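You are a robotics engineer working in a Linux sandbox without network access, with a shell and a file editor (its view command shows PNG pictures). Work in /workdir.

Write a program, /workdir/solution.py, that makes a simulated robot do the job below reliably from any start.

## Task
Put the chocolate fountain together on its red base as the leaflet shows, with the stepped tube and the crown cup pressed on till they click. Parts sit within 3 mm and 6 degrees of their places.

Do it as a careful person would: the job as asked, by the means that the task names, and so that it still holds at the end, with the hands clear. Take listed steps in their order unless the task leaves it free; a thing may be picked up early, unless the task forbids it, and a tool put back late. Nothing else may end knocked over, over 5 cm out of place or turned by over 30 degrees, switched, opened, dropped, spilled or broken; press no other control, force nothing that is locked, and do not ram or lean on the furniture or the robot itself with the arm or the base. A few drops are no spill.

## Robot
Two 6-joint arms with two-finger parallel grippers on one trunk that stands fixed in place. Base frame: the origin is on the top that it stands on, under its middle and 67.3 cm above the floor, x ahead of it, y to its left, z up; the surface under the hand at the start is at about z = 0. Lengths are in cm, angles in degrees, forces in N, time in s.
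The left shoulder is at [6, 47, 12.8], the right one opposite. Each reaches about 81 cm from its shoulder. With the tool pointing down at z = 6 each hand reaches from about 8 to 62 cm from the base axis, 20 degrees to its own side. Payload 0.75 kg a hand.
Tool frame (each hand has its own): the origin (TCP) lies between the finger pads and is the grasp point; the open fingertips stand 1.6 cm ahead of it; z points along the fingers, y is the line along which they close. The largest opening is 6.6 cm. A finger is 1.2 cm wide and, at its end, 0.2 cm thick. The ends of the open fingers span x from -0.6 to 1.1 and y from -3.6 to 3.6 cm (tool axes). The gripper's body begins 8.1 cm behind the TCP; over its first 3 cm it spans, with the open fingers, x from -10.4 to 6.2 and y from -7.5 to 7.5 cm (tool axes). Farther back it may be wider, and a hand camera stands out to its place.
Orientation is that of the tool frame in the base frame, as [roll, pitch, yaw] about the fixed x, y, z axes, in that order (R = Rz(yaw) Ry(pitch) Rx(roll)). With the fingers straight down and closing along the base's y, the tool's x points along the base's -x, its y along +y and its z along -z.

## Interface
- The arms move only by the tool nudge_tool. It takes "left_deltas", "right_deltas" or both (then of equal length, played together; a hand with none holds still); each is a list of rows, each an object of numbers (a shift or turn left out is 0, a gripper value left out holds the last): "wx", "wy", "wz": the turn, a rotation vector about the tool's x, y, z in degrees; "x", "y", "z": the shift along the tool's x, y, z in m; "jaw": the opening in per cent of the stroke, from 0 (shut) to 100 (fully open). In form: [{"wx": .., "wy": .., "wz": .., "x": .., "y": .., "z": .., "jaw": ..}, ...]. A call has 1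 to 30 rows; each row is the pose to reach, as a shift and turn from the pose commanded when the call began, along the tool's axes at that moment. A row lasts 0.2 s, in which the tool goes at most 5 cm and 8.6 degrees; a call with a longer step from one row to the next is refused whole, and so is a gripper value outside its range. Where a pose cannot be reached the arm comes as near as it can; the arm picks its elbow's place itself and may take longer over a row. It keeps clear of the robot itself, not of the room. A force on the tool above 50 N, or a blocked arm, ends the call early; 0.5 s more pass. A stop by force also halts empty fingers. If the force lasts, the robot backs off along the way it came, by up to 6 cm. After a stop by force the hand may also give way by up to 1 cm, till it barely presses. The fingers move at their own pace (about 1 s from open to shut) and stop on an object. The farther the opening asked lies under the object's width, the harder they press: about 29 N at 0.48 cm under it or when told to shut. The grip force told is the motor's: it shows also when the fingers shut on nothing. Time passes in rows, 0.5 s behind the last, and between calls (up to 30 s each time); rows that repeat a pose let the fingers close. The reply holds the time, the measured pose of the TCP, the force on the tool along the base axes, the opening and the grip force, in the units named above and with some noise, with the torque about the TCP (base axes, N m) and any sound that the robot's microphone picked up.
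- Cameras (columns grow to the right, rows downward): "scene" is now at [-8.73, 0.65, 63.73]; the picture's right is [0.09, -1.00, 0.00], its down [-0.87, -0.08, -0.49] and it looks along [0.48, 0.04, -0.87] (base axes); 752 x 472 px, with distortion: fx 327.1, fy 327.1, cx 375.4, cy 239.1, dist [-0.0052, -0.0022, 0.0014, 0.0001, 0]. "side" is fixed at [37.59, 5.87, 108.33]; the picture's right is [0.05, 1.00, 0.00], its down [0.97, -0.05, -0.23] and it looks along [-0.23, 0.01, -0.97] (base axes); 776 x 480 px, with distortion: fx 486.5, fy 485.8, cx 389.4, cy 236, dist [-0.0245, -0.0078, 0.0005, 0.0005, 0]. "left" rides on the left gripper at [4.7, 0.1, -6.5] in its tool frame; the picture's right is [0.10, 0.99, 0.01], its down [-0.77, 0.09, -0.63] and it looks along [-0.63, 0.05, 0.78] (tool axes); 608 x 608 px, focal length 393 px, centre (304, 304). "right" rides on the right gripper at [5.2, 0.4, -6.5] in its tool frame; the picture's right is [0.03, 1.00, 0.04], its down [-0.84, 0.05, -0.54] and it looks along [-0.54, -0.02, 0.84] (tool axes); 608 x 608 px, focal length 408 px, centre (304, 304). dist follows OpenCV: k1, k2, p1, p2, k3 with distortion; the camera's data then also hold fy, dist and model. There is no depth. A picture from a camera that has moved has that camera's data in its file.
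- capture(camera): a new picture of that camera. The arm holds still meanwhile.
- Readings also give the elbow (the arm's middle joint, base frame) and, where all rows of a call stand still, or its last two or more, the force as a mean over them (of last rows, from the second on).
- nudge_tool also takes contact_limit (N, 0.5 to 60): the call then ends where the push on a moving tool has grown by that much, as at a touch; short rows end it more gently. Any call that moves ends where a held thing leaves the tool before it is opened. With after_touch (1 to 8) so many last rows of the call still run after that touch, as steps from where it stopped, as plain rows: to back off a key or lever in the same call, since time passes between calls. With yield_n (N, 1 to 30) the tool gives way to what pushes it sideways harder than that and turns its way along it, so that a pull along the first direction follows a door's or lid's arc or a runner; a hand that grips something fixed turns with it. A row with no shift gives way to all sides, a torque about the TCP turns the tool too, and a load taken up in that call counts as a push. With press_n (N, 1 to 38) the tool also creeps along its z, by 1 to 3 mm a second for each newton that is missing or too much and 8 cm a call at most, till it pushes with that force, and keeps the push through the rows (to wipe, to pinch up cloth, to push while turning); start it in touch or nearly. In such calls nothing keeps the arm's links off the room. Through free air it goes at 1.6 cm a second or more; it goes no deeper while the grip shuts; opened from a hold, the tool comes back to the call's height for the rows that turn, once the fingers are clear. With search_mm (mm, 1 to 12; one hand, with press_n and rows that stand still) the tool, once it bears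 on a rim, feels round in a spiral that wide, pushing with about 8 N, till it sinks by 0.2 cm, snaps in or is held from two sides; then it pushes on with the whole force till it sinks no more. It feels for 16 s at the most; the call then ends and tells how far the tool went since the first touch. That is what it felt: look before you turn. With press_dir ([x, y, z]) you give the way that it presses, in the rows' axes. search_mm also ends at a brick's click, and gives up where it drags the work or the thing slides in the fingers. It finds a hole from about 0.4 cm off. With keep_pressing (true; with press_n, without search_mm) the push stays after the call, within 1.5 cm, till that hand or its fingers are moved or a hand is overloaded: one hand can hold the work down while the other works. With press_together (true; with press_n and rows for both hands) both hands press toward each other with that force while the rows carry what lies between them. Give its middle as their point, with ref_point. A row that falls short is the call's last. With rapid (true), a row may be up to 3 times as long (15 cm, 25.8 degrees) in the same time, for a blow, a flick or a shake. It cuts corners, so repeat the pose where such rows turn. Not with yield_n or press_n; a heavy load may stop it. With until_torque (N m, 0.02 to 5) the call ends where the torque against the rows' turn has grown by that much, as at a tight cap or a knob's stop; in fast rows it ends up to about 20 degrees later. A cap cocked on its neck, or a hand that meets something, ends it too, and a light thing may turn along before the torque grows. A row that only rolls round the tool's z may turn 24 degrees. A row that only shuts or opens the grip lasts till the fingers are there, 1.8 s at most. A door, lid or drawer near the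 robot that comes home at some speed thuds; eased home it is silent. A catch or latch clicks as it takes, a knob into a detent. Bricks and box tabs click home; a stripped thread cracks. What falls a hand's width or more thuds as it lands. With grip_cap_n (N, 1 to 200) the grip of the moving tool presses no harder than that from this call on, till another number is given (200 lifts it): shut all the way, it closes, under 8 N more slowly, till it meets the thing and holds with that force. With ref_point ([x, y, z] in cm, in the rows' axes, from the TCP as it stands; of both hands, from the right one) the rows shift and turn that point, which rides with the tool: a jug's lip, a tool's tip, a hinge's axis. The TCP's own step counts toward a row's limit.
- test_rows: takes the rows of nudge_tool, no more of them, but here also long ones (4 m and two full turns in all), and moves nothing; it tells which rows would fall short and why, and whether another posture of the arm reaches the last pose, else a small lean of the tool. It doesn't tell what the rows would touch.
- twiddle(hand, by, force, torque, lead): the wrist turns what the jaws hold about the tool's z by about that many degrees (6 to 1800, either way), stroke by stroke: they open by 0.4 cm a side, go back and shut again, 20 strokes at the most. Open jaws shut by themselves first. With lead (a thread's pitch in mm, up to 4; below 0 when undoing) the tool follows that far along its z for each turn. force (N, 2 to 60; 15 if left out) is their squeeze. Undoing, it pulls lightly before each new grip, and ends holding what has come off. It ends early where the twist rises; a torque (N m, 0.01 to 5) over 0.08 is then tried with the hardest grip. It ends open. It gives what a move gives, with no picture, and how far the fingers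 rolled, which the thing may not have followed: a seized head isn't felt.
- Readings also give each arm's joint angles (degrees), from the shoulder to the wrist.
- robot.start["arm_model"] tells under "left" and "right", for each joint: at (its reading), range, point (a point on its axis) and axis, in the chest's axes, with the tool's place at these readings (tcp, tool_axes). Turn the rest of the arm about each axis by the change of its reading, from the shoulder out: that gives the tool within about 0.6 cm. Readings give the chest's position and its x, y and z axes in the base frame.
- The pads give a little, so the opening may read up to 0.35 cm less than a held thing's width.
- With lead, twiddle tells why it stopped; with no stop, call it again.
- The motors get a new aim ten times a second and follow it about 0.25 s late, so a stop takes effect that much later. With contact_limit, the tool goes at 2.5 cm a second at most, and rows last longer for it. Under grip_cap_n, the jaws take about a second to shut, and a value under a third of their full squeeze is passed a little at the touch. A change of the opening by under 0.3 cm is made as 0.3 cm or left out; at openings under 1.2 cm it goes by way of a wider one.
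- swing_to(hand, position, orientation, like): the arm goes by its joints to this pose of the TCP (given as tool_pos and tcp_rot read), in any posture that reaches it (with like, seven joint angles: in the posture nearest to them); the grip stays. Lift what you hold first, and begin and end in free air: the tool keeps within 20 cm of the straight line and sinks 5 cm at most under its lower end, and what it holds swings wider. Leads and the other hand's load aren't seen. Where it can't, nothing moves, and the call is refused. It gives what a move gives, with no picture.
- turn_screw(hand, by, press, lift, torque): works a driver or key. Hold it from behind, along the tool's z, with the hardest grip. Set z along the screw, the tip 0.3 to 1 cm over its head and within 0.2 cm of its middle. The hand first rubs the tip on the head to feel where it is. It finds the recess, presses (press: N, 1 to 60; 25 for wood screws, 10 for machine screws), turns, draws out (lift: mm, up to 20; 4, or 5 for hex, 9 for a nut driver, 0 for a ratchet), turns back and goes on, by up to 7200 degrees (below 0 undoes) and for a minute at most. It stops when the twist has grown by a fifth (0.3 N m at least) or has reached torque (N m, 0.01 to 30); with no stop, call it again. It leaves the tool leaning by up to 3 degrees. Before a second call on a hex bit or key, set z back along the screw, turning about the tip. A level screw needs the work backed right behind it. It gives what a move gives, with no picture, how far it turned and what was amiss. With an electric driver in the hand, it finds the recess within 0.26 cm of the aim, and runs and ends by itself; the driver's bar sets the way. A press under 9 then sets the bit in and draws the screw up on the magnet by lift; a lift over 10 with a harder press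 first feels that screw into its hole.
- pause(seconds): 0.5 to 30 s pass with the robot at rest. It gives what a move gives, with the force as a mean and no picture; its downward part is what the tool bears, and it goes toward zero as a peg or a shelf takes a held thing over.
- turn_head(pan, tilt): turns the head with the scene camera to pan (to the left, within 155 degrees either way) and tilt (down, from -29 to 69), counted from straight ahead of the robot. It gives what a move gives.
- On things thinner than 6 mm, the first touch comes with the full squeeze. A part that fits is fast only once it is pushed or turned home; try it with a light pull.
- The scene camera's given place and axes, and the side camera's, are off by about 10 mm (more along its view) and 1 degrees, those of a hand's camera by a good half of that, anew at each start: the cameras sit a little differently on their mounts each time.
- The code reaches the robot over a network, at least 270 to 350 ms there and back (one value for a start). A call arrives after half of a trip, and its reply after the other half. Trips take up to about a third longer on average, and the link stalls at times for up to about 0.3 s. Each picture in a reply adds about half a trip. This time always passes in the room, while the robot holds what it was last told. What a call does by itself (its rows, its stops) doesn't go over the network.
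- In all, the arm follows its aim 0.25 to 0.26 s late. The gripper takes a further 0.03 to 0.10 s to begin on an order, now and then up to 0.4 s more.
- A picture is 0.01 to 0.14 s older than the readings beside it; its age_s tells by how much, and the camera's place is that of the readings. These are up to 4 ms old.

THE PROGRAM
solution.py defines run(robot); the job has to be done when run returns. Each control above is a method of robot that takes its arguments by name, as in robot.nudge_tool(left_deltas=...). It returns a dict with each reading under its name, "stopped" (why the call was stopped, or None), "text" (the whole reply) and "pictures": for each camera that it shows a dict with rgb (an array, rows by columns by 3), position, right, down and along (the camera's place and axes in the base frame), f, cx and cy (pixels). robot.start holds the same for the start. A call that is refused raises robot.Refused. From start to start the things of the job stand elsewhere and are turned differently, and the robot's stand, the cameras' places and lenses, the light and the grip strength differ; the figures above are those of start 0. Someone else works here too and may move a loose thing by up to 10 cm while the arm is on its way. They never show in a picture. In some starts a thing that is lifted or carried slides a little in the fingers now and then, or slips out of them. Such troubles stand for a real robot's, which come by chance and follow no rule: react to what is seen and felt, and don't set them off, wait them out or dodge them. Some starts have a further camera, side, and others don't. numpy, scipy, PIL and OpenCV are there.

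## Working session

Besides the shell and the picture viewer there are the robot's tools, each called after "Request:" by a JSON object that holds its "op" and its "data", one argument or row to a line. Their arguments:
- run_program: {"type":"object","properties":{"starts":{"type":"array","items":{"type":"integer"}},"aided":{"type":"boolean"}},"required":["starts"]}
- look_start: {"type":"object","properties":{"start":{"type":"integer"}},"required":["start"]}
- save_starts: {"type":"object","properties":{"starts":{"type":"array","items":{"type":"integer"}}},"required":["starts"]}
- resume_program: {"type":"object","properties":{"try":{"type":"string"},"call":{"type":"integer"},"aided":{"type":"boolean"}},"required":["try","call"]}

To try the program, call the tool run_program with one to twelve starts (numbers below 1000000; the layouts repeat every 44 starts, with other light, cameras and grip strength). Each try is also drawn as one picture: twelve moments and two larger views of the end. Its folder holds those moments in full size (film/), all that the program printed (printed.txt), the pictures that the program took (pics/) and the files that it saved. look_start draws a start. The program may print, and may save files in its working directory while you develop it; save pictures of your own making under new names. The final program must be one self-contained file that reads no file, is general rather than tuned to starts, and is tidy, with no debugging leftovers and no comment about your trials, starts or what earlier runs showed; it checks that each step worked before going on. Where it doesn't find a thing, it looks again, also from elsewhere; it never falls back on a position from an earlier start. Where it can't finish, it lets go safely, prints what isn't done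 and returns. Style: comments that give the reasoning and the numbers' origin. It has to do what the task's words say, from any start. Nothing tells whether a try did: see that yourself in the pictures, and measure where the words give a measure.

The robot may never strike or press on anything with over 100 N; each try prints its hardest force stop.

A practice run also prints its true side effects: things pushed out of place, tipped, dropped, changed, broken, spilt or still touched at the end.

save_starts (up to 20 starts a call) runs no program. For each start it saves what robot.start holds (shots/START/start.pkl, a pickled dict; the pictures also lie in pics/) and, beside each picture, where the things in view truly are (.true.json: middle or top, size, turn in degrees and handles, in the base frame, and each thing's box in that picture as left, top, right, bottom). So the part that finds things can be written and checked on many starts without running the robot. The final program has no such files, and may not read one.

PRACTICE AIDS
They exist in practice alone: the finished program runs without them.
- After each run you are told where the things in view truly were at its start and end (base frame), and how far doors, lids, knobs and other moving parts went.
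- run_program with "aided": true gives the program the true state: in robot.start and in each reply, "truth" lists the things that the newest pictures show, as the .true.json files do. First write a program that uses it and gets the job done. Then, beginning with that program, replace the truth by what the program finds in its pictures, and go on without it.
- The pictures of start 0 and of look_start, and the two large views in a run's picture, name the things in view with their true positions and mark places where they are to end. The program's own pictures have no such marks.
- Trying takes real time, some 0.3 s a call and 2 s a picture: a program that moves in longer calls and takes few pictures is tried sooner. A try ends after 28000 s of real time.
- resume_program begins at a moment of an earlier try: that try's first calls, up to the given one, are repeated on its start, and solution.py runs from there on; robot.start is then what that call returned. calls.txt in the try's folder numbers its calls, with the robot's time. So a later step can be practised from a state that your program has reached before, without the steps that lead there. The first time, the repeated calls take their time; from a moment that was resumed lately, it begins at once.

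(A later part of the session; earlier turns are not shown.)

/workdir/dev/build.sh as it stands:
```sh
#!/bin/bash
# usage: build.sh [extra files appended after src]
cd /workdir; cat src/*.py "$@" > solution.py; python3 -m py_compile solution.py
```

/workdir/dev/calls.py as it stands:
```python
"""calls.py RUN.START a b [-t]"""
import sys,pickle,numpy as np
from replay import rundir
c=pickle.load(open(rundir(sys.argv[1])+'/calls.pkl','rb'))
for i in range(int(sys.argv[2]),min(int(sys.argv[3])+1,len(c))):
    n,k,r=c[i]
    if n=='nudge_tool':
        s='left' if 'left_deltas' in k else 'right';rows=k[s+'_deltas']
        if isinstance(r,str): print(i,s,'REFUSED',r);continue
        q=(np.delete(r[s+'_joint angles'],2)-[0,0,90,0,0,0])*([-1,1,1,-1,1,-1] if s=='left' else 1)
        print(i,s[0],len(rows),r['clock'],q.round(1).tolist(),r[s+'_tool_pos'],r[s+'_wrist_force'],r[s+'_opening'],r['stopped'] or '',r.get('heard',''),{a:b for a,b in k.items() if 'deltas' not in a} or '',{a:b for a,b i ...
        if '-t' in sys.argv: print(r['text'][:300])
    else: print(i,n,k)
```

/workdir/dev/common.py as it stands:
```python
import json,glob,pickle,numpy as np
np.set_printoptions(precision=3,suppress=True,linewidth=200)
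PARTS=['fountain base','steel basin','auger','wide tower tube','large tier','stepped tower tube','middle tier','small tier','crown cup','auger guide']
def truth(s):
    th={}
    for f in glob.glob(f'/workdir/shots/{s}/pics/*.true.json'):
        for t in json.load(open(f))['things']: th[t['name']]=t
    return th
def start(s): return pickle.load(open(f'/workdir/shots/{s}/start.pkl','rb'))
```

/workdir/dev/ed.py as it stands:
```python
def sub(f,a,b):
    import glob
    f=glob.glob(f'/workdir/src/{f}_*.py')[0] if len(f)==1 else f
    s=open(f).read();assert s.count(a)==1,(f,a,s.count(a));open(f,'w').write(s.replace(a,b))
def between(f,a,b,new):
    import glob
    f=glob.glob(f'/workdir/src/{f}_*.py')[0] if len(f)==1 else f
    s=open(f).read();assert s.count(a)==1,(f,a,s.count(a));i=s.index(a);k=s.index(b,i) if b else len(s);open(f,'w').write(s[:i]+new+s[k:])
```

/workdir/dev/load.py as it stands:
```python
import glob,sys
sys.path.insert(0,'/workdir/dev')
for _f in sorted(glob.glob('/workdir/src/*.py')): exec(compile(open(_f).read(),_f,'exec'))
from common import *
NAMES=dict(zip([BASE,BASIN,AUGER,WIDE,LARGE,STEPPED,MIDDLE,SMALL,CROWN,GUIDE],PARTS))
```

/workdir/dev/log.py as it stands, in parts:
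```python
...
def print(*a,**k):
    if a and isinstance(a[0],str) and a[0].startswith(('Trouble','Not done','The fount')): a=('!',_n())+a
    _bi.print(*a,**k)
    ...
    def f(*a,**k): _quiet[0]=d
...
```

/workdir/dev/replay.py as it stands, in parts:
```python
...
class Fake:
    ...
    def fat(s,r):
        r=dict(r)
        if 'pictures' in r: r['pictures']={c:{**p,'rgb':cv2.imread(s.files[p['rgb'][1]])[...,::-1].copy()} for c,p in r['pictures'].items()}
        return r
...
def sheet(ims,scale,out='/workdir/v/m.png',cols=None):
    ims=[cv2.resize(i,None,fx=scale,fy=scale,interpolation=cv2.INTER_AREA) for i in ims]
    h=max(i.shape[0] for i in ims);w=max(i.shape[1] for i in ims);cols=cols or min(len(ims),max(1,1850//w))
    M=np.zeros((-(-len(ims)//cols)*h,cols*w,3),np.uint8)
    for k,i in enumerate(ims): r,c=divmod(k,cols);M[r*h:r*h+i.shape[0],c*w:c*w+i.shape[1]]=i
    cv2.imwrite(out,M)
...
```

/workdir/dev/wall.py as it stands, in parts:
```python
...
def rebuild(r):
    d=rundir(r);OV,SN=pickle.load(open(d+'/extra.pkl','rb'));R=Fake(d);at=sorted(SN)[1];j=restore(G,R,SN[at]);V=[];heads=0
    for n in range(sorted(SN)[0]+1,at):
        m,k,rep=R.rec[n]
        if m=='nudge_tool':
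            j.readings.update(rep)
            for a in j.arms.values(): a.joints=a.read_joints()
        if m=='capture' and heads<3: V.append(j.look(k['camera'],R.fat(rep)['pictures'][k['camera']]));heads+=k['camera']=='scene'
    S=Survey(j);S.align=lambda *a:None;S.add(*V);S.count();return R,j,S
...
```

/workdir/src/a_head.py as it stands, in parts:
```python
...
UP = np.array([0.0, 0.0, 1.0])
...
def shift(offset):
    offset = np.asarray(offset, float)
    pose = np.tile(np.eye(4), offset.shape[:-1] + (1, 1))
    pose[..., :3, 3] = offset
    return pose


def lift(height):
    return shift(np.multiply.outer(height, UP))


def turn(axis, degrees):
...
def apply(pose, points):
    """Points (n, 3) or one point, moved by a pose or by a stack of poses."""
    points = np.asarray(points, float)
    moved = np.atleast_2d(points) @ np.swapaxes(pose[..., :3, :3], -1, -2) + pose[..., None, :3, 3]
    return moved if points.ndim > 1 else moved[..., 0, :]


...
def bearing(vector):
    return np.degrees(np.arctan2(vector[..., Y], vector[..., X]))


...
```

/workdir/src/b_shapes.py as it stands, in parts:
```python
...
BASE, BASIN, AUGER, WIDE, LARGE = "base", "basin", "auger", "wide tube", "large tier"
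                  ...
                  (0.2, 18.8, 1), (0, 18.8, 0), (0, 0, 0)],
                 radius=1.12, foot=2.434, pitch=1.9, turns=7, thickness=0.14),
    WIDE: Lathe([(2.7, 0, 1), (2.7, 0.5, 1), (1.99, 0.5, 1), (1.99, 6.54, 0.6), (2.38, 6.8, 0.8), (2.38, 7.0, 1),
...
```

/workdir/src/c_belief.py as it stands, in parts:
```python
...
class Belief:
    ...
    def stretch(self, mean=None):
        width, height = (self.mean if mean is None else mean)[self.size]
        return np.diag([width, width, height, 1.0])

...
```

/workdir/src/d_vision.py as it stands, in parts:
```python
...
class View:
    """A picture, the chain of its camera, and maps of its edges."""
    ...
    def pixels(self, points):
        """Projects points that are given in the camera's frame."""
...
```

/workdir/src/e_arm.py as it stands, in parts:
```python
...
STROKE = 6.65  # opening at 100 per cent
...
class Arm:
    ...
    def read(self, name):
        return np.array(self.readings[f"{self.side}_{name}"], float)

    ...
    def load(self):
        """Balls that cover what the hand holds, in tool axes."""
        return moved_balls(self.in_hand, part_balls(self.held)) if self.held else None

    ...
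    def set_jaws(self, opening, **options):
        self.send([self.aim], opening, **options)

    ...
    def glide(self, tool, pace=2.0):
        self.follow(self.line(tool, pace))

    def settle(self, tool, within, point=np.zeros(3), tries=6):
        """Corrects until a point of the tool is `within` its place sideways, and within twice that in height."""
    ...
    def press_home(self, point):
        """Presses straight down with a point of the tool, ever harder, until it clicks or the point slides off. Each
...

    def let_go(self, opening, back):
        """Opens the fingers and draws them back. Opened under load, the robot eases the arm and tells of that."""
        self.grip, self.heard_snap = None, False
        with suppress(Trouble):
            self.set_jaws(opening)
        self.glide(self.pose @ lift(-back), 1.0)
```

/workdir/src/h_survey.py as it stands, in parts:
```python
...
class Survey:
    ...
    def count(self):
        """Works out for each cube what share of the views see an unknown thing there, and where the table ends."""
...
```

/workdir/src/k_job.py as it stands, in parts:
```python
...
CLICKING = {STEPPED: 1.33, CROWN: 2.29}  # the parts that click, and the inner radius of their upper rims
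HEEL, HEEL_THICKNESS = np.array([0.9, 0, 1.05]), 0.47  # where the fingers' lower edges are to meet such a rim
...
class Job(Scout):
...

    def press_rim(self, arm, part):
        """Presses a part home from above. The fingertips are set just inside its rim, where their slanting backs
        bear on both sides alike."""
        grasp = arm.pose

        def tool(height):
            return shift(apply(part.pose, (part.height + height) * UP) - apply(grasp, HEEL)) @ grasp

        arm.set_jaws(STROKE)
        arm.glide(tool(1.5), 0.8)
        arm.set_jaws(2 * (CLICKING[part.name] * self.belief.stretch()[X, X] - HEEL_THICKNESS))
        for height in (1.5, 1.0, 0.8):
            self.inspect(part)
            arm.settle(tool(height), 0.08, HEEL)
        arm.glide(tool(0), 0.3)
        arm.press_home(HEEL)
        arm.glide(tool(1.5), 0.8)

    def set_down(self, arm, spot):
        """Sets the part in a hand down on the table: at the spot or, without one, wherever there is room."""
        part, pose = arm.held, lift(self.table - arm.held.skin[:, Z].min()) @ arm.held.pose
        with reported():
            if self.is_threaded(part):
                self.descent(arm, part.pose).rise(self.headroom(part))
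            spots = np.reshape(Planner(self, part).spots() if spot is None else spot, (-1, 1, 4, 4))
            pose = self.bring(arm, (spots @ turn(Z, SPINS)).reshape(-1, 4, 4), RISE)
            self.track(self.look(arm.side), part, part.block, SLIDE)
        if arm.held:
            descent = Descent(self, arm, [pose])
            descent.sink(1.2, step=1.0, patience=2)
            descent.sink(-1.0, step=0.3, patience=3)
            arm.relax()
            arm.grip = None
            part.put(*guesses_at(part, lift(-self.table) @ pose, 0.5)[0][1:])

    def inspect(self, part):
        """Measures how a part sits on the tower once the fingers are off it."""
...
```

```bash
cd /workdir && for s in 222 250 261; do grep -A400 '== crown' runs/026_start$s/log.txt | grep 'pressed\|released crown\|==' | cut -c1-120; done; n=$(grep -m1 'pressed RIM' runs/026_start250/log.txt | awk '{print $3}'); cd dev; python3 calls.py 026.250 $((n-16)) $((n+3)) | cut -c1-150
```

```text
== crown cup 488 right 60 ease 0.75 [  15.    3.   32.   29.   71. -129.]  cpu 118
 released crown cup [-0.02  0.    0.14] lean 0.0 NOT HOME 
 released crown cup [-0.02  0.01  0.14] lean 0.0 NOT HOME 
 released crown cup [-0.02  0.01  0.14] lean 0.1 NOT HOME 
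 pressed RIM 558 False [ 24.64 -11.95  25.73] [-0.6 -1.6  2.9] 3.68
 released crown cup [-0.01  0.01  0.14] lean 0.1 NOT HOME 
== crown cup 563 right 60 ease 0.98 [ 63. -18.  10.  -3.  68.   6.]  cpu 124
 released crown cup [0.01 0.02 0.11] lean 0.1 NOT HOME 
 released crown cup [0.02 0.02 0.11] lean 0.1 NOT HOME 
 released crown cup [0.01 0.02 0.12] lean 0.1 NOT HOME 
 pressed RIM 606 True [ 24.82 -12.33  25.39] [-0.3  1.9  1.6] 3.48
 released crown cup [-0.02 -0.01 -0.01] lean 0.2 HOME 
== auger guide 611 left 40 ease 0.50 [ -47.   23.   14.   31.   94. -147.]  cpu 128
== crown cup 487 left 60 ease 0.74 [ -42.   13.   18.   31.   69. -116.]  cpu 134
 released crown cup [0.01 0.01 0.11] lean 0.0 NOT HOME 
 released crown cup [0.01 0.01 0.13] lean 0.0 NOT HOME 
 released crown cup [0.01 0.01 0.13] lean 0.0 NOT HOME 
 pressed RIM 555 False [18.68  3.53 25.35] [-1.2  0.5  4. ] 3.04
 released crown cup [0.01 0.01 0.13] lean 0.0 NOT HOME 
== crown cup 560 left 60 ease 0.98 [-74.  -7.  -0.   1.  67.  -1.]  cpu 140
 released crown cup [ 0.02 -0.06  0.11] lean 0.1 NOT HOME 
 released crown cup [ 0.02 -0.06  0.12] lean 0.1 NOT HOME 
 released crown cup [ 0.02 -0.06  0.12] lean 0.1 NOT HOME 
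 pressed RIM 610 True [18.79  3.47 25.3 ] [-0.6 -0.2  3.4] 3.14
 released crown cup [-0.   -0.05  0.  ] lean 0.4 HOME 
== auger guide 615 right 50 ease 0.65 [ 41.  15.  18.  50.  52. -99.]  cpu 144
== auger guide 668 right 50 ease 0.82 [77. -3. -2. -2. 53. -0.]  cpu 147
== crown cup 515 left 60 ease 0.68 [ -38.    7.   27.   30.   70. -122.]  cpu 123
 released crown cup [0.02 0.07 0.07] lean 0.2 NOT HOME 
 released crown cup [-0.05  0.02  0.17] lean 0.3 NOT HOME 
 released crown cup [-0.02  0.04  0.13] lean 0.2 NOT HOME 
 pressed RIM 596 False [24.56 -1.78 26.74] [-0.4 -3.3  5.4] 2.95
 released crown cup [0.03 0.03 0.11] lean 0.2 NOT HOME 
== crown cup 601 right 60 ease 0.97 [ 69.   1. -12.  -2.  72.   3.]  cpu 130
 released crown cup [0.01 0.05 0.09] lean 0.2 NOT HOME 
 released crown cup [0.01 0.05 0.1 ] lean 0.2 NOT HOME 
 released crown cup [0.01 0.05 0.1 ] lean 0.2 NOT HOME 
 pressed RIM 650 True [24.2  -1.59 26.54] [0.2 0.7 3.5] 3.03
 released crown cup [-0.01  0.03 -0.  ] lean 0.2 HOME 
== auger guide 655 right 50 ease 0.62 [ 99.  -3.  44. -25.  83. 150.]  cpu 133
539 l 1 940.7 [-84.4, 7.5, -11.1, 25.0, 77.9, -62.9] [18.61, 2.97, 26.23] [0.4, -1.2, -2.2] 3.2    
540 l 1 941.8 [-84.5, 7.4, -11.5, 24.8, 78.0, -63.2] [18.5, 2.87, 26.53] [0.1, -2.0, -1.4] 3.2    
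541 l 1 942.8 [-84.5, 7.4, -11.4, 24.8, 77.6, -62.5] [18.53, 2.77, 26.54] [-0.2, -5.3, 1.4] 3.2    
542 l 1 943.9 [-84.3, 7.2, -11.0, 24.8, 77.6, -63.0] [18.61, 2.97, 26.39] [1.6, -4.3, 1.2] 3.2    
543 l 1 944.9 [-84.3, 7.3, -11.5, 24.9, 78.1, -62.8] [18.66, 2.97, 26.61] [-0.8, 3.0, -2.0] 3.2    
544 l 4 946.5 [-84.3, 7.4, -9.8, 25.1, 76.2, -63.6] [18.68, 2.83, 25.74] [0.0, -1.1, 3.8] 3.2    
545 l 2 947.8 [-84.4, 7.4, -9.4, 25.3, 75.5, -63.9] [18.66, 2.69, 25.61] [-1.3, -0.7, 9.0] 3.14    
546 l 2 949.0 [-84.6, 7.4, -9.4, 25.4, 75.9, -64.0] [18.54, 2.74, 25.54] [-0.4, 0.2, 9.6] 3.1    
547 l 2 950.2 [-84.7, 7.5, -9.3, 25.3, 75.9, -64.1] [18.46, 2.74, 25.42] [-0.9, -0.9, 15.2] 3.07    
548 l 2 951.5 [-84.7, 7.5, -9.3, 25.4, 75.8, -64.3] [18.44, 2.7, 25.39] [-1.1, -1.7, 22.0] 3.04    
549 l 2 952.7 [-84.7, 7.5, -9.2, 25.4, 75.8, -64.3] [18.44, 2.71, 25.38] [-1.3, 2.7, 24.3] 3.04    
550 l 2 954.0 [-84.8, 7.5, -9.2, 25.5, 75.8, -64.5] [18.43, 2.72, 25.37] [-1.6, -0.7, 28.1] 3.04    
551 l 2 955.2 [-84.8, 7.5, -9.2, 25.5, 75.8, -64.5] [18.43, 2.72, 25.33] [-1.6, 0.1, 32.6] 3.01    
552 l 2 956.4 [-84.8, 7.5, -9.1, 25.5, 75.7, -64.5] [18.43, 2.69, 25.32] [-1.1, 1.1, 35.6] 3.01    
553 l 2 957.7 [-84.8, 7.5, -9.1, 25.5, 75.8, -64.5] [18.43, 2.74, 25.28] [-0.3, -0.4, 36.0] 2.98    
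554 l 2 958.9 [-84.8, 7.5, -9.1, 25.5, 75.8, -64.5] [18.43, 2.77, 25.25] [-0.1, 0.4, 41.3] 2.98    
555 l 2 960.2 [-84.8, 7.3, -9.1, 25.7, 75.9, -64.7] [18.43, 2.81, 25.47] [-1.2, 0.5, 4.0] 3.04    
556 l 3 961.6 [-84.3, 7.5, -12.6, 24.2, 79.0, -61.9] [18.45, 2.88, 26.98] [-0.8, 3.2, -1.7] 3.2    
557 l 1 963.0 [-84.3, 7.5, -12.6, 24.0, 79.0, -61.8] [18.44, 2.88, 26.95] [-1.4, 3.1, -1.0] 6.59    
558 l 7 965.3 [-87.9, 6.8, -21.4, 24.9, 89.1, -60.9] [15.98, 3.98, 32.03] [1.0, -0.6, -1.6] 6.59    
```

```bash
cd /workdir && cat > dev/presses2.py <<'EOF'
from load import *
import glob,re,pickle,sys
np.set_printoptions(precision=2,suppress=True,linewidth=200)
for d in sorted(glob.glob('/workdir/runs/'+sys.argv[1]+'_start*')):
    try: L=open(d+'/log.txt').read().split('\n');c=pickle.load(open(d+'/calls.pkl','rb'))
    except Exception: continue
    for l in L:
        m=re.match(r'== (\w+) \D*\d+ (\w+) (-?\d+)',l)
        if m: part,side,sl=m[1],m[2],m[3]
        m=re.match(r' pressed (RIM) (\d+) (\w+)',l)
        if m:
            n=int(m[2])-1;k=n
            while len(c[k][1].get(side+'_deltas',[]))==2: k-=1
            def T(i):
                r=c[i][2];t=shift(r[side+'_tool_pos']);t[:3,:3]=Rotation.from_euler('xyz',r[side+'_tcp_rot'],degrees=True).as_matrix();return t
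            y=T(k)[:3,1]*[1,1,0];y/=norm(y);A=np.array([np.cross(y,UP),y,UP])
            j=n-(m[3]=='True');r=c[j][2];F=np.array(r[side+'_wrist_force']);M=np.array(r[side+'_torque'])-np.cross(T(j)[:3,:3]@HEEL/100,F)
            print(d[-3:],sl,m[3][0],'F',A@F,'M',A@M,'glide',A@(apply(T(k),HEEL)-apply(T(k-1),HEEL)),'press',A@(apply(T(j),HEEL)-apply(T(k),HEEL)),'tilt',np.degrees([T(k)[2,1],T(j)[2,1]]).round(1),'op',round(r[side+'_opening']-c[k-1][2][side+'_opening'],2))
EOF
python3 dev/presses2.py '02[3-9]'
```

```text
Traceback (most recent call last):
  File "/workdir/dev/presses2.py", line 18, in <module>
    print(d[-3:],sl,m[3][0],'F',A@F,'M',A@M,'glide',A@(apply(T(k),HEEL)-apply(T(k-1),HEEL)),'press',A@(apply(T(j),HEEL)-apply(T(k),HEEL)),'tilt',np.degrees([T(k)[2,1],T(j)[2,1]]).round(1),'op',round(r[side+'_opening']-c[k-1][2][side+'_opening'],2))
                                                                              ~^^^^^
  File "/workdir/dev/presses2.py", line 15, in T
    r=c[i][2];t=shift(r[side+'_tool_pos']);t[:3,:3]=Rotation.from_euler('xyz',r[side+'_tcp_rot'],degrees=True).as_matrix();return t
                      ~^^^^^^^^^^^^^^^^^^
KeyError: 'left_tool_pos'
```

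```bash
cd /workdir && python3 - <<'EOF'
s=open('dev/presses2.py').read()
s=s.replace("            def T(i):\n","            k0=k-1\n            while c[k0][0]!='nudge_tool': k0-=1\n            def T(i):\n").replace("T(k-1)","T(k0)").replace("c[k-1][2]","c[k0][2]")
open('dev/presses2.py','w').write(s)
EOF
python3 dev/presses2.py '02[3-9]'
```

```text
153 60 T F [ 1.69 -1.72 24.4 ] M [-0.02  0.05  0.03] glide [-0.03  0.15 -0.62] press [-0.12  0.04 -0.63] tilt [1.1 1.4] op -0.16
187 35 T F [ 3.83  1.27 24.4 ] M [ 0.01  0.19 -0.02] glide [-0.07 -0.02 -0.85] press [-0.05 -0.05 -0.04] tilt [2.2 2.3] op -0.03
209 50 T F [ 1.89 -2.03 23.1 ] M [0.01 0.21 0.04] glide [ 0.08 -0.22 -0.94] press [-0.1   0.12 -0.56] tilt [2.3 2.5] op -0.38
220 60 T F [-1.28  1.43 23.  ] M [ 0.06 -0.29 -0.1 ] glide [ 0.06 -0.08 -0.89] press [-0.07  0.31 -0.3 ] tilt [0.6 1.2] op -0.15
222 60 F F [-1.2  -3.44 45.8 ] M [-0.6  -0.27 -0.02] glide [ 0.16 -0.03 -0.57] press [ 0.02 -0.22 -0.38] tilt [-0.2 -0.8] op -0.16
222 60 T F [ 2.51  0.66 21.7 ] M [ 0.01  0.03 -0.01] glide [-0.03 -0.02 -0.82] press [-0.11  0.02 -0.35] tilt [-1.7 -1.8] op -0.3
231 35 T F [ 2.49  0.69 13.8 ] M [-0.08 -0.02  0.02] glide [-0.21  0.15 -0.53] press [ 0.01 -0.1  -0.68] tilt [1.5 1.9] op 0.0
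241 60 T F [-2.39  0.23 23.4 ] M [-0.02 -0.28 -0.03] glide [ 0.01 -0.01 -0.83] press [ 0.03  0.07 -0.34] tilt [0.2 0.1] op -0.17
242 60 T F [-1.23 -0.7  18.5 ] M [ 0.   -0.05  0.05] glide [-0.05  0.1  -0.81] press [-0.12 -0.07 -0.47] tilt [-2.1 -2.2] op -0.21
245 60 T F [-0.05 -1.6   6.9 ] M [ 0.02 -0.02 -0.03] glide [ 0.05 -0.09 -0.87] press [-0.22  0.03 -0.32] tilt [-2.8 -2.8] op -0.14
250 60 F F [-0.25  0.33 41.3 ] M [-0.31 -0.09  0.  ] glide [ 0.08 -0.13 -0.87] press [-0.2  -0.15 -0.49] tilt [-2.4 -2.3] op -0.22
250 60 T F [-0.28 -0.23 25.4 ] M [0.26 0.05 0.05] glide [-0.04  0.08 -0.72] press [ 0.09  0.22 -0.34] tilt [-1.5 -0.9] op -0.16
257 42 T F [ 5.08 -1.55  3.5 ] M [ 0.01  0.09 -0.02] glide [ 0.14 -0.02 -0.55] press [-0.07 -0.02 -0.24] tilt [0.8 1. ] op 0.0
259 60 T F [ 0.23 -1.32 23.9 ] M [-0.06 -0.01 -0.02] glide [ 0.19  0.07 -0.54] press [-0.38 -0.04 -0.72] tilt [2.1 2.1] op -0.28
261 60 F F [-3.15  1.01 49.4 ] M [ 0.33 -0.32  0.01] glide [ 0.27  0.09 -0.4 ] press [-0.06  0.24 -0.75] tilt [-1.5 -0.3] op -0.12
261 60 T F [-1.45 -1.32 22.5 ] M [-0.07 -0.27  0.01] glide [ 0.05 -0.03 -0.52] press [-0.19 -0.04 -0.66] tilt [1.1 1. ] op -0.08
```

```bash
cd /workdir && cat > dev/keys.py <<'EOF'
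from load import *
import pickle,re
tr={259:(-85,-65,4),261:(-125,-138,-130),242:(-82,-1,7),250:(-89,-13,83),257:(101,169,-168),245:(-94,-131,-97),231:(-128,-49,-41),241:(72,-98,-20),220:(-93,81,84),222:(17,-126,-72)}
for s,(b,a0,a1) in tr.items():
    d=f'runs/026_start{s}';OV,SN=pickle.load(open(d+'/extra.pkl','rb'));L=open(d+'/log.txt').read()
    sec=L[L.index('== auger '):];g=int(re.search(r'gripped (\d+)',sec)[1]);br=int(re.search(r'brought (\d+)',sec)[1]);w=int(re.search(r'== wide tube (\d+)',sec)[1]);st=int(re.search(r'== stepped tube (\d+)',sec)[1])
    y=[(n,bearing((f[7]@f[4])[:3,0])) for n in sorted(OV) for f in OV[n] if f[0]==AUGER and f[2]]
    wrap=lambda v:(np.array(v)+180)%360-180
    pre=wrap([v-a0 for n,v in y if n<g]);car=wrap([v-a1 for n,v in y if br<n<w-6]);post=wrap([v-a1 for n,v in y if w-3<n<=w]);late=wrap([v-a1 for n,v in y if w<n<st])
    pin=int(re.search(r'pin (\d+)',L)[1])
    print(s,'pinerr',(pin-b+45)%90-45,'key',(a1-b+45)%90-45,'| belief-true: peg',pre[-1].round(),'carried',car[[0,len(car)//2,-1]].round(),'released',post[-1:].round(),'late',late[-1:].round(),'stalls',sec[:sec.index('== wide')].count('STALL'))
EOF
python3 dev/keys.py
```

```text
259 pinerr -2 key -1 | belief-true: peg 2.0 carried [ 1. -1. -1.] released [0.] late [2.] stalls 0
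261 pinerr 1 key -5 | belief-true: peg 8.0 carried [5. 6. 6.] released [5.] late [5.] stalls 0
242 pinerr 1 key -1 | belief-true: peg 3.0 carried [2. 1. 2.] released [6.] late [4.] stalls 0
250 pinerr -3 key -8 | belief-true: peg 6.0 carried [4. 5. 5.] released [1.] late [5.] stalls 0
257 pinerr 0 key 1 | belief-true: peg 2.0 carried [-1. -1. -1.] released [1.] late [4.] stalls 0
245 pinerr 1 key -3 | belief-true: peg 6.0 carried [3. 4. 3.] released [1.] late [4.] stalls 0
231 pinerr -3 key -3 | belief-true: peg -4.0 carried [ 6.  0. -0.] released [-3.] late [2.] stalls 0
241 pinerr 0 key -2 | belief-true: peg 2.0 carried [2. 2. 2.] released [4.] late [6.] stalls 0
220 pinerr 0 key -3 | belief-true: peg 2.0 carried [3. 3. 3.] released [2.] late [1.] stalls 0
222 pinerr 1 key 1 | belief-true: peg 0.0 carried [ 0. -1. -1.] released [2.] late [3.] stalls 0
```

```bash
cd /workdir && cat > dev/keys2.py <<'EOF'
from load import *
from replay import Fake,sheet
import pickle,re
tr={259:(-85,-65,4),261:(-125,-138,-130),242:(-82,-1,7),250:(-89,-13,83),257:(101,169,-168),245:(-94,-131,-97),231:(-128,-49,-41),241:(72,-98,-20),220:(-93,81,84),222:(17,-126,-72)}
ims=[]
for s,(b,a0,a1) in tr.items():
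    d=f'/workdir/runs/026_start{s}';OV,SN=pickle.load(open(d+'/extra.pkl','rb'));L=open(d+'/log.txt').read();R=Fake(d)
    sec=L[L.index('== auger '):];br=int(re.search(r'brought (\d+)',sec)[1]);w=int(re.search(r'== wide tube (\d+)',sec)[1]);side=sec.split()[3]
    n,f=[(n,f) for n in sorted(OV) for f in OV[n] if f[0]==AUGER and f[2] and br<n<w-6 and R.rec[n][1].get('camera')==side][-1]
    v=View(R.fat(R.rec[n][2])['pictures'][side],None);S=f[4]@np.diag(f[5])@turn(Z,a1-bearing((f[7]@f[4])[:3,0]))
    c=v.pixels(apply(S,[0,0,15.5]));M=np.array([[2.2,0,180-2.2*c[0]],[0,2.2,180-2.2*c[1]]])
    im=cv2.warpAffine(v.rgb[...,::-1].copy(),M,(360,360),flags=cv2.INTER_CUBIC);im=cv2.normalize(im,None,0,255,cv2.NORM_MINMAX)
    for p in v.pixels(apply(S,[[r,0,15.8] for r in (.39,.75,1.12)])): cv2.circle(im,tuple(int(x) for x in M@[*p,1]),2,(0,0,255),-1)
    cv2.putText(im,str(s),(4,16),0,.5,(0,255,0));ims.append(im)
sheet(ims,1)
EOF
python3 dev/keys2.py
```

```text
Traceback (most recent call last):
  File "/workdir/dev/keys2.py", line 9, in <module>
    n,f=[(n,f) for n in sorted(OV) for f in OV[n] if f[0]==AUGER and f[2] and br<n<w-6 and R.rec[n][1].get('camera')==side][-1]
        ~~~~~~~~~~~~~~~~~~~~~~~~~~~~~~~~~~~~~~~~~~~~~~~~~~~~~~~~~~~~~~~~~~~~~~~~~~~~~~~~~~~~~~~~~~~~~~~~~~~~~~~~~~~~~~~~~~~^^^^
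IndexError: list index out of range
```

```bash
cd /workdir && sed -i "s/    n,f=\[(n,f) for n in sorted(OV) for f in OV\[n\] if f\[0\]==AUGER and f\[2\] and br<n<w-6 and R.rec\[n\]\[1\].get('camera')==side\]\[-1\]/    c=[(n,f) for n in sorted(OV) for f in OV[n] if f[0]==AUGER and br<n<w-6 and R.rec[n][1].get('camera')==side];print(s,sec.split()[3:5],[round(f[1],2) for n,f in c])\n    if not c: continue\n    n,f=c[-1]/" dev/keys2.py && python3 dev/keys2.py
```

```text
259 ['right', '45'] [0.51, 0.5, 0.47, 0.46, 0.49, 0.47, 0.48, 0.48]
261 ['right', '45'] [0.5, 0.49, 0.52, 0.5, 0.5, 0.51, 0.49, 0.49]
242 ['right', '45'] [0.53, 0.52, 0.59, 0.59, 0.59, 0.57, 0.57, 0.57]
250 ['right', '45'] [0.42, 0.47, 0.45, 0.48, 0.48, 0.47, 0.47, 0.47]
257 ['right', '45'] [0.58, 0.59, 0.53, 0.55, 0.52, 0.53, 0.56, 0.56, 0.54, 0.53, 0.53, 0.54]
245 ['right', '5'] []
231 ['right', '5'] []
241 ['right', '45'] [0.61, 0.61, 0.6, 0.6, 0.58, 0.58, 0.57, 0.57]
220 ['right', '45'] [0.54, 0.54, 0.58, 0.56, 0.61, 0.61, 0.6, 0.61]
222 ['right', '45'] [0.57, 0.57, 0.59, 0.59, 0.58, 0.59, 0.56, 0.58]
```

View /workdir/v/m.png

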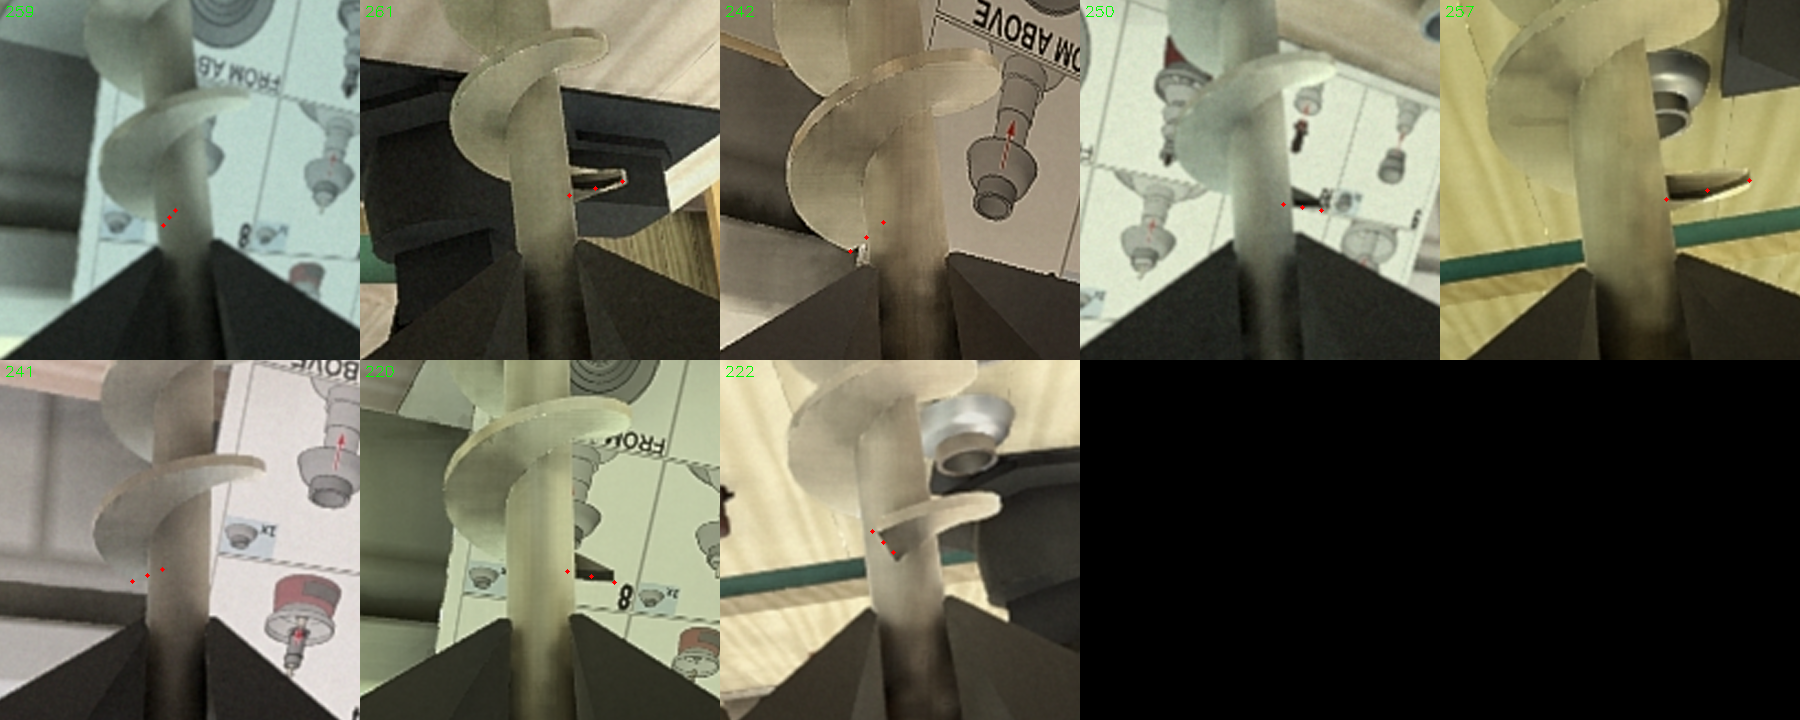

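```bash
cd /workdir/dev && cat > /tmp/e3.py <<'EOF'
import sys; sys.path.insert(0,'/workdir/dev')
from ed import *
sub('b','foot=2.434','foot=2.425')
between('k','    def press_rim(self, arm, part):','    def set_down(','''    def press_rim(self, arm, part):
        """Presses a part home from above. Pushed on one side it would bind, so the fingertips are set just inside
        its rim and spread there, till their slanting backs bear on both sides alike."""
        grasp, narrow = arm.pose, 2 * (CLICKING[part.name] * self.belief.stretch()[X, X] - HEEL_THICKNESS)

        def tool(height):
            return shift(apply(part.pose, (part.height + height) * UP) - apply(grasp, HEEL)) @ grasp

        arm.open_jaws(STROKE)
        arm.glide(tool(1.5), 0.8)
        arm.set_jaws(narrow)
        for height in (1.5, 1.0, 0.8):
            self.inspect(part)
            arm.settle(tool(height), 0.08, HEEL)
        arm.glide(tool(-0.2), 0.3)
        arm.open_jaws(narrow + 0.45)
        arm.press_home(HEEL)
        arm.set_jaws(narrow - 0.3)
        arm.glide(tool(1.5), 0.8)

''')
between('e','    def let_go(self, opening, back):','        self.glide(self.pose @ lift(-back)','''    def open_jaws(self, opening):
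        with suppress(Trouble):  # opened under load, the robot eases the arm and tells of that as of a stop
            self.set_jaws(opening)

    def let_go(self, opening, back):
        """Opens the fingers and draws them back."""
        self.grip, self.heard_snap = None, False
        self.open_jaws(opening)
''')
EOF
python3 /tmp/e3.py && cd .. && dev/build.sh dev/log.py dev/harness.py && echo built
```

```text
built
```

Request:
{"op": "run_program", "data": {
  "starts": [222,250,261,187,169,148]
}}

```text
start 222: the program ran to its end; ended at 1193 s after 666 calls; force stops 0; side effects: none; picture: runs/027_start222/film.png
truly, at the start (base frame, cm): fountain base middle [24.5, -12.7, 4.4], turned 17.0 degrees; steel basin middle [62.7, -13.2, 1.9], turned -74.0 degrees; auger middle [55.8, -33.6, 9.5], turned -126.0 degrees; wide tower tube middle [21.6, -35.4, 4.0], turned 20.0 degrees; large tier middle [16.4, 15.5, 1.5], turned -92.0 degrees; middle tier middle [39.4, 16.1, 1.4], turned -82.0 degrees; small tier middle [15.2, 30.9, 1.3], turned -176.0 degrees; auger guide middle [33.7, 37.2, 1.7], turned -162.0 degrees; stepped tower tube middle [52.3, -0.9, 1.8], turned -105.0 degrees; crown cup middle [28.3, -28.7, 1.1], turned 33.0 degrees; leaflet middle [58.0, 28.0, 12.1], turned -84.0 degrees; drying peg middle [56.5, -31.8, 1.2], turned -70.0 degrees
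truly, at the end (base frame, cm): fountain base middle [24.5, -12.7, 4.4], turned 17.0 degrees; steel basin middle [24.5, -12.7, 8.0], turned -47.0 degrees; auger middle [24.6, -12.6, 15.8], turned -71.0 degrees; wide tower tube middle [24.5, -12.6, 10.4], turned 56.0 degrees; large tier middle [24.6, -12.6, 12.3], turned -34.0 degrees; middle tier middle [24.5, -12.6, 16.3], turned -154.0 degrees; small tier middle [24.5, -12.6, 19.8], turned 109.0 degrees; auger guide middle [24.5, -12.7, 24.2], turned 55.0 degrees; stepped tower tube middle [24.5, -12.6, 18.2], turned 166.0 degrees; crown cup middle [24.5, -12.6, 23.2], turned 32.0 degrees
! 65 Trouble: the basin is not where it was.
! 666 The fountain is put together.
real 1464 cpu 140

start 250: the program ran to its end; ended at 1055 s after 622 calls; force stops 0; side effects: none; picture: runs/027_start250/film.png
truly, at the start (base frame, cm): fountain base middle [19.3, 3.7, 4.2], turned -89.0 degrees; steel basin middle [24.3, 25.3, 1.8], turned -94.0 degrees; auger middle [34.7, -37.0, 9.3], turned -13.0 degrees; wide tower tube middle [9.9, -10.7, 3.8], turned 121.0 degrees; large tier middle [40.1, 15.5, 1.4], turned -82.0 degrees; middle tier middle [21.4, -17.8, 1.3], turned 150.0 degrees; small tier middle [4.5, -20.0, 1.1], turned -163.0 degrees; auger guide middle [30.0, -5.7, 1.6], turned 146.0 degrees; stepped tower tube middle [39.1, -9.6, 1.5], turned 44.0 degrees; crown cup middle [41.5, 32.3, 1.0], turned -8.0 degrees; box of waffle mix middle [49.8, -23.1, 9.4], turned 143.0 degrees; leaflet middle [59.3, 22.7, 13.3], turned -100.0 degrees; drying peg middle [35.4, -35.7, 1.1], turned -83.0 degrees
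truly, at the end (base frame, cm): fountain base middle [19.3, 3.7, 4.2], turned -89.0 degrees; steel basin middle [19.2, 3.7, 7.8], turned -105.0 degrees; auger middle [19.3, 3.6, 15.6], turned 92.0 degrees; wide tower tube middle [19.3, 3.8, 10.2], turned 88.0 degrees; large tier middle [19.2, 3.8, 12.0], turned -123.0 degrees; middle tier middle [19.2, 3.7, 16.1], turned -163.0 degrees; small tier middle [19.3, 3.7, 19.6], turned 134.0 degrees; auger guide middle [19.3, 3.7, 23.9], turned 144.0 degrees; stepped tower tube middle [19.3, 3.8, 17.9], turned -35.0 degrees; crown cup middle [19.3, 3.8, 22.8], turned -95.0 degrees; drying peg middle [35.4, -35.7, 1.1], turned -83.0 degrees; box of waffle mix middle [49.8, -23.1, 9.4], turned 143.0 degrees
! 622 The fountain is put together.
real 1345 cpu 100

start 261: the program ran to its end; ended at 1061 s after 669 calls; force stops 0; side effects: none; picture: runs/027_start261/film.png
truly, at the start (base frame, cm): fountain base middle [24.6, -1.7, 4.4], turned -125.0 degrees; steel basin middle [15.6, 26.9, 1.8], turned 51.0 degrees; auger middle [46.8, -31.1, 9.8], turned -138.0 degrees; wide tower tube middle [35.1, -23.7, 3.9], turned 102.0 degrees; large tier middle [27.4, -35.9, 1.4], turned 29.0 degrees; middle tier middle [38.3, 24.9, 1.2], turned -93.0 degrees; small tier middle [30.2, 36.6, 1.1], turned 9.0 degrees; auger guide middle [15.1, -31.4, 1.6], turned 167.0 degrees; stepped tower tube middle [46.1, -5.7, 1.3], turned -122.0 degrees; crown cup middle [38.3, 37.9, 0.9], turned 134.0 degrees; drying peg middle [48.1, -32.5, 1.0], turned -103.0 degrees; leaflet middle [54.7, 39.3, 11.8], turned -86.0 degrees
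truly, at the end (base frame, cm): fountain base middle [24.6, -1.7, 4.4], turned -125.0 degrees; steel basin middle [24.5, -1.7, 8.2], turned 67.0 degrees; auger middle [24.6, -1.7, 16.4], turned -128.0 degrees; wide tower tube middle [24.5, -1.7, 10.7], turned 157.0 degrees; large tier middle [24.5, -1.7, 12.6], turned 96.0 degrees; middle tier middle [24.5, -1.7, 16.9], turned -160.0 degrees; small tier middle [24.5, -1.7, 20.6], turned -74.0 degrees; auger guide middle [24.6, -1.7, 25.2], turned -128.0 degrees; stepped tower tube middle [24.5, -1.7, 18.9], turned -134.0 degrees; crown cup middle [24.5, -1.7, 24.1], turned 25.0 degrees; leaflet middle [54.7, 39.3, 11.8], turned -86.0 degrees
! 669 The fountain is put together.
real 1332 cpu 89

start 187: the program ran to its end; ended at 1113 s after 699 calls; force stops 0; side effects: none; picture: runs/027_start187/film.png
truly, at the start (base frame, cm): fountain base middle [55.9, 4.1, 3.9], turned -128.0 degrees; steel basin middle [34.1, 34.5, 1.3], turned 67.0 degrees; auger middle [49.3, -29.0, 9.2], turned -49.0 degrees; wide tower tube middle [31.9, -15.4, 3.5], turned 28.0 degrees; large tier middle [22.6, -36.4, 0.9], turned -173.0 degrees; middle tier middle [52.3, 29.1, 0.8], turned -119.0 degrees; small tier middle [44.3, -19.3, 0.7], turned -136.0 degrees; auger guide middle [52.2, 54.6, 1.1], turned -135.0 degrees; stepped tower tube middle [16.4, -17.5, 1.1], turned 21.0 degrees; crown cup middle [37.5, 7.8, 0.5], turned 12.0 degrees; clogged air filter middle [57.7, -47.0, 8.4], turned 3.0 degrees; drying peg middle [47.8, -30.2, 0.6], turned -133.0 degrees
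truly, at the end (base frame, cm): fountain base middle [55.9, 4.1, 3.9], turned -128.0 degrees; steel basin middle [55.8, 4.1, 7.6], turned 179.0 degrees; auger middle [55.9, 4.1, 15.7], turned -39.0 degrees; wide tower tube middle [55.8, 4.1, 10.0], turned 68.0 degrees; large tier middle [55.8, 4.0, 12.0], turned -112.0 degrees; middle tier middle [55.9, 4.1, 16.2], turned 176.0 degrees; small tier middle [55.8, 4.1, 19.8], turned -23.0 degrees; auger guide middle [55.9, 4.0, 24.3], turned 102.0 degrees; stepped tower tube middle [55.8, 4.1, 18.1], turned -109.0 degrees; crown cup middle [55.8, 4.1, 23.2], turned 76.0 degrees; clogged air filter middle [57.7, -47.0, 8.4], turned 3.0 degrees
! 699 The fountain is put together.
real 1431 cpu 74

start 169: the program ran to its end; ended at 1174 s after 696 calls; force stops 0; side effects: none; picture: runs/027_start169/film.png
truly, at the start (base frame, cm): fountain base middle [24.0, 12.8, 4.0], turned 101.0 degrees; steel basin middle [25.0, 39.2, 1.4], turned 91.0 degrees; auger middle [49.8, -27.1, 9.5], turned 169.0 degrees; wide tower tube middle [0.3, -11.1, 3.6], turned -25.0 degrees; large tier middle [43.7, 38.5, 1.0], turned -111.0 degrees; middle tier middle [43.6, 4.6, 0.9], turned -120.0 degrees; small tier middle [21.2, 55.9, 0.8], turned 133.0 degrees; auger guide middle [47.9, 52.3, 1.2], turned 89.0 degrees; stepped tower tube middle [46.1, -15.8, 1.2], turned 27.0 degrees; crown cup middle [34.1, -11.4, 0.6], turned -80.0 degrees; drying peg middle [49.6, -29.0, 0.7], turned -63.0 degrees; leaflet middle [64.3, 34.2, 11.4], turned -88.0 degrees; cream can middle [19.7, -19.4, 5.3], turned -49.0 degrees
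truly, at the end (base frame, cm): fountain base middle [24.0, 12.8, 4.0], turned 101.0 degrees; steel basin middle [24.0, 12.8, 7.9], turned 53.0 degrees; auger middle [24.0, 12.7, 16.2], turned -79.0 degrees; wide tower tube middle [23.9, 12.8, 10.4], turned 2.0 degrees; large tier middle [23.9, 12.8, 12.3], turned -140.0 degrees; middle tier middle [24.0, 12.8, 16.6], turned -154.0 degrees; small tier middle [23.9, 12.9, 20.4], turned -16.0 degrees; auger guide middle [24.0, 12.8, 25.0], turned 60.0 degrees; stepped tower tube middle [23.9, 12.8, 18.6], turned -155.0 degrees; crown cup middle [23.9, 12.8, 23.9], turned -111.0 degrees
! 696 The fountain is put together.
real 1401 cpu 79

start 148: the program ran to its end; ended at 1235 s after 704 calls; force stops 0; side effects: none; picture: runs/027_start148/film.png
truly, at the start (base frame, cm): fountain base middle [24.6, -4.4, 4.3], turned -108.0 degrees; steel basin middle [48.4, -7.8, 1.8], turned -88.0 degrees; auger middle [21.7, -40.1, 9.7], turned 141.0 degrees; wide tower tube middle [4.4, -17.5, 3.9], turned -117.0 degrees; large tier middle [22.6, 20.5, 1.4], turned 7.0 degrees; middle tier middle [40.9, -25.7, 1.3], turned -164.0 degrees; small tier middle [29.9, -25.6, 1.1], turned 61.0 degrees; auger guide middle [43.0, 4.5, 1.6], turned -76.0 degrees; stepped tower tube middle [9.1, -27.9, 1.5], turned 52.0 degrees; crown cup middle [35.5, 17.1, 0.9], turned -133.0 degrees; pint of strawberry ice cream middle [36.6, 37.4, 4.3], turned -66.0 degrees; drying peg middle [21.8, -41.9, 1.0], turned -131.0 degrees; leaflet middle [59.6, 19.9, 13.4], turned -97.0 degrees
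truly, at the end (base frame, cm): fountain base middle [24.6, -4.4, 4.3], turned -108.0 degrees; steel basin middle [24.5, -4.5, 8.1], turned -65.0 degrees; auger middle [24.5, -4.4, 16.3], turned 163.0 degrees; wide tower tube middle [24.6, -4.5, 10.6], turned -174.0 degrees; large tier middle [24.6, -4.5, 12.5], turned -41.0 degrees; middle tier middle [24.6, -4.5, 16.7], turned -150.0 degrees; small tier middle [24.6, -4.4, 20.5], turned 104.0 degrees; auger guide middle [24.5, -4.4, 25.0], turned -64.0 degrees; stepped tower tube middle [24.6, -4.5, 18.7], turned -148.0 degrees; crown cup middle [24.6, -4.5, 23.9], turned 179.0 degrees; pint of strawberry ice cream middle [36.6, 37.4, 4.3], turned -66.0 degrees; drying peg middle [21.8, -41.9, 1.0], turned -131.0 degrees
! 494 Trouble: the crown cup is not before the fingers.
! 704 The fountain is put together.
real 1470 cpu 108
```

```bash
cd /workdir; python3 dev/presses2.py 027; grep -B6 -A3 'not before' runs/027_start148/log.txt | cut -c1-160; grep 'crown cup \[' runs/027_start148/log.txt | head -3
```

```text
148 60 T F [ 2.73 -0.88 19.4 ] M [-0.06  0.01 -0.05] glide [-0.03 -0.02 -0.01] press [-0.03  0.1  -0.04] tilt [1.  0.9] op 0.2
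169 42 T F [ 3.49 -1.23 23.2 ] M [-0.01  0.13  0.01] glide [-0.06 -0.08 -0.02] press [-0.12 -0.01 -0.02] tilt [1.  0.8] op 0.09
187 35 T F [ 1.92 -0.08 23.7 ] M [-0.06  0.2   0.  ] glide [ 0.1  -0.07 -0.02] press [-0.04  0.04 -0.01] tilt [2.3 1.9] op 0.07
222 60 T F [ 0.27 -1.25 23.3 ] M [-0.01 -0.02  0.05] glide [0.01 0.02 0.01] press [-0.04 -0.06 -0.21] tilt [-0.3 -0.4] op -0.02
250 60 T F [-2.04 -0.32 19.4 ] M [-0.02 -0.12 -0.04] glide [-0.02  0.06  0.06] press [-0.16  0.05 -0.1 ] tilt [-2.3 -2.2] op 0.25
261 60 T F [-0.63  0.23 20.  ] M [-0.01 -0.13 -0.05] glide [-0.04  0.02  0.28] press [-0.13  0.14 -0.45] tilt [-1.5 -1.2] op 0.08
 seen [-0.04  0.04  0.13] lean 0.2 F [-0.7  0.8  1.8] hand [-0.16  0.   -0.15  0.3   0.5 ] 
   # 486 l step 0.69 midd 0.78 smal 0.77 smal 0.76
   # 487 r step 0.73 midd 0.72 smal 0.60 smal 0.61
 released small tier [0.01 0.02 0.01] lean 0.6 HOME 
== crown cup 487 left 60 ease 0.73 [ -62.   28.   -6.   25.   86. -128.]  cpu 88
   # 492 l crow 0.83
! 494 Trouble: the crown cup is not before the fingers.
   # 494 l crow -0.02 crow 0.01
surveyed 540 size [0.99 0.93] table -0.24 cpu 98
    base [23.93 -4.54  4.43] 0  
    crown cup [34.95 16.79  1.13] 0  
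    crown cup [43.23 17.67  1.05] 0  
 released crown cup [-0.01  0.01  0.1 ] lean 0.1 NOT HOME 
```

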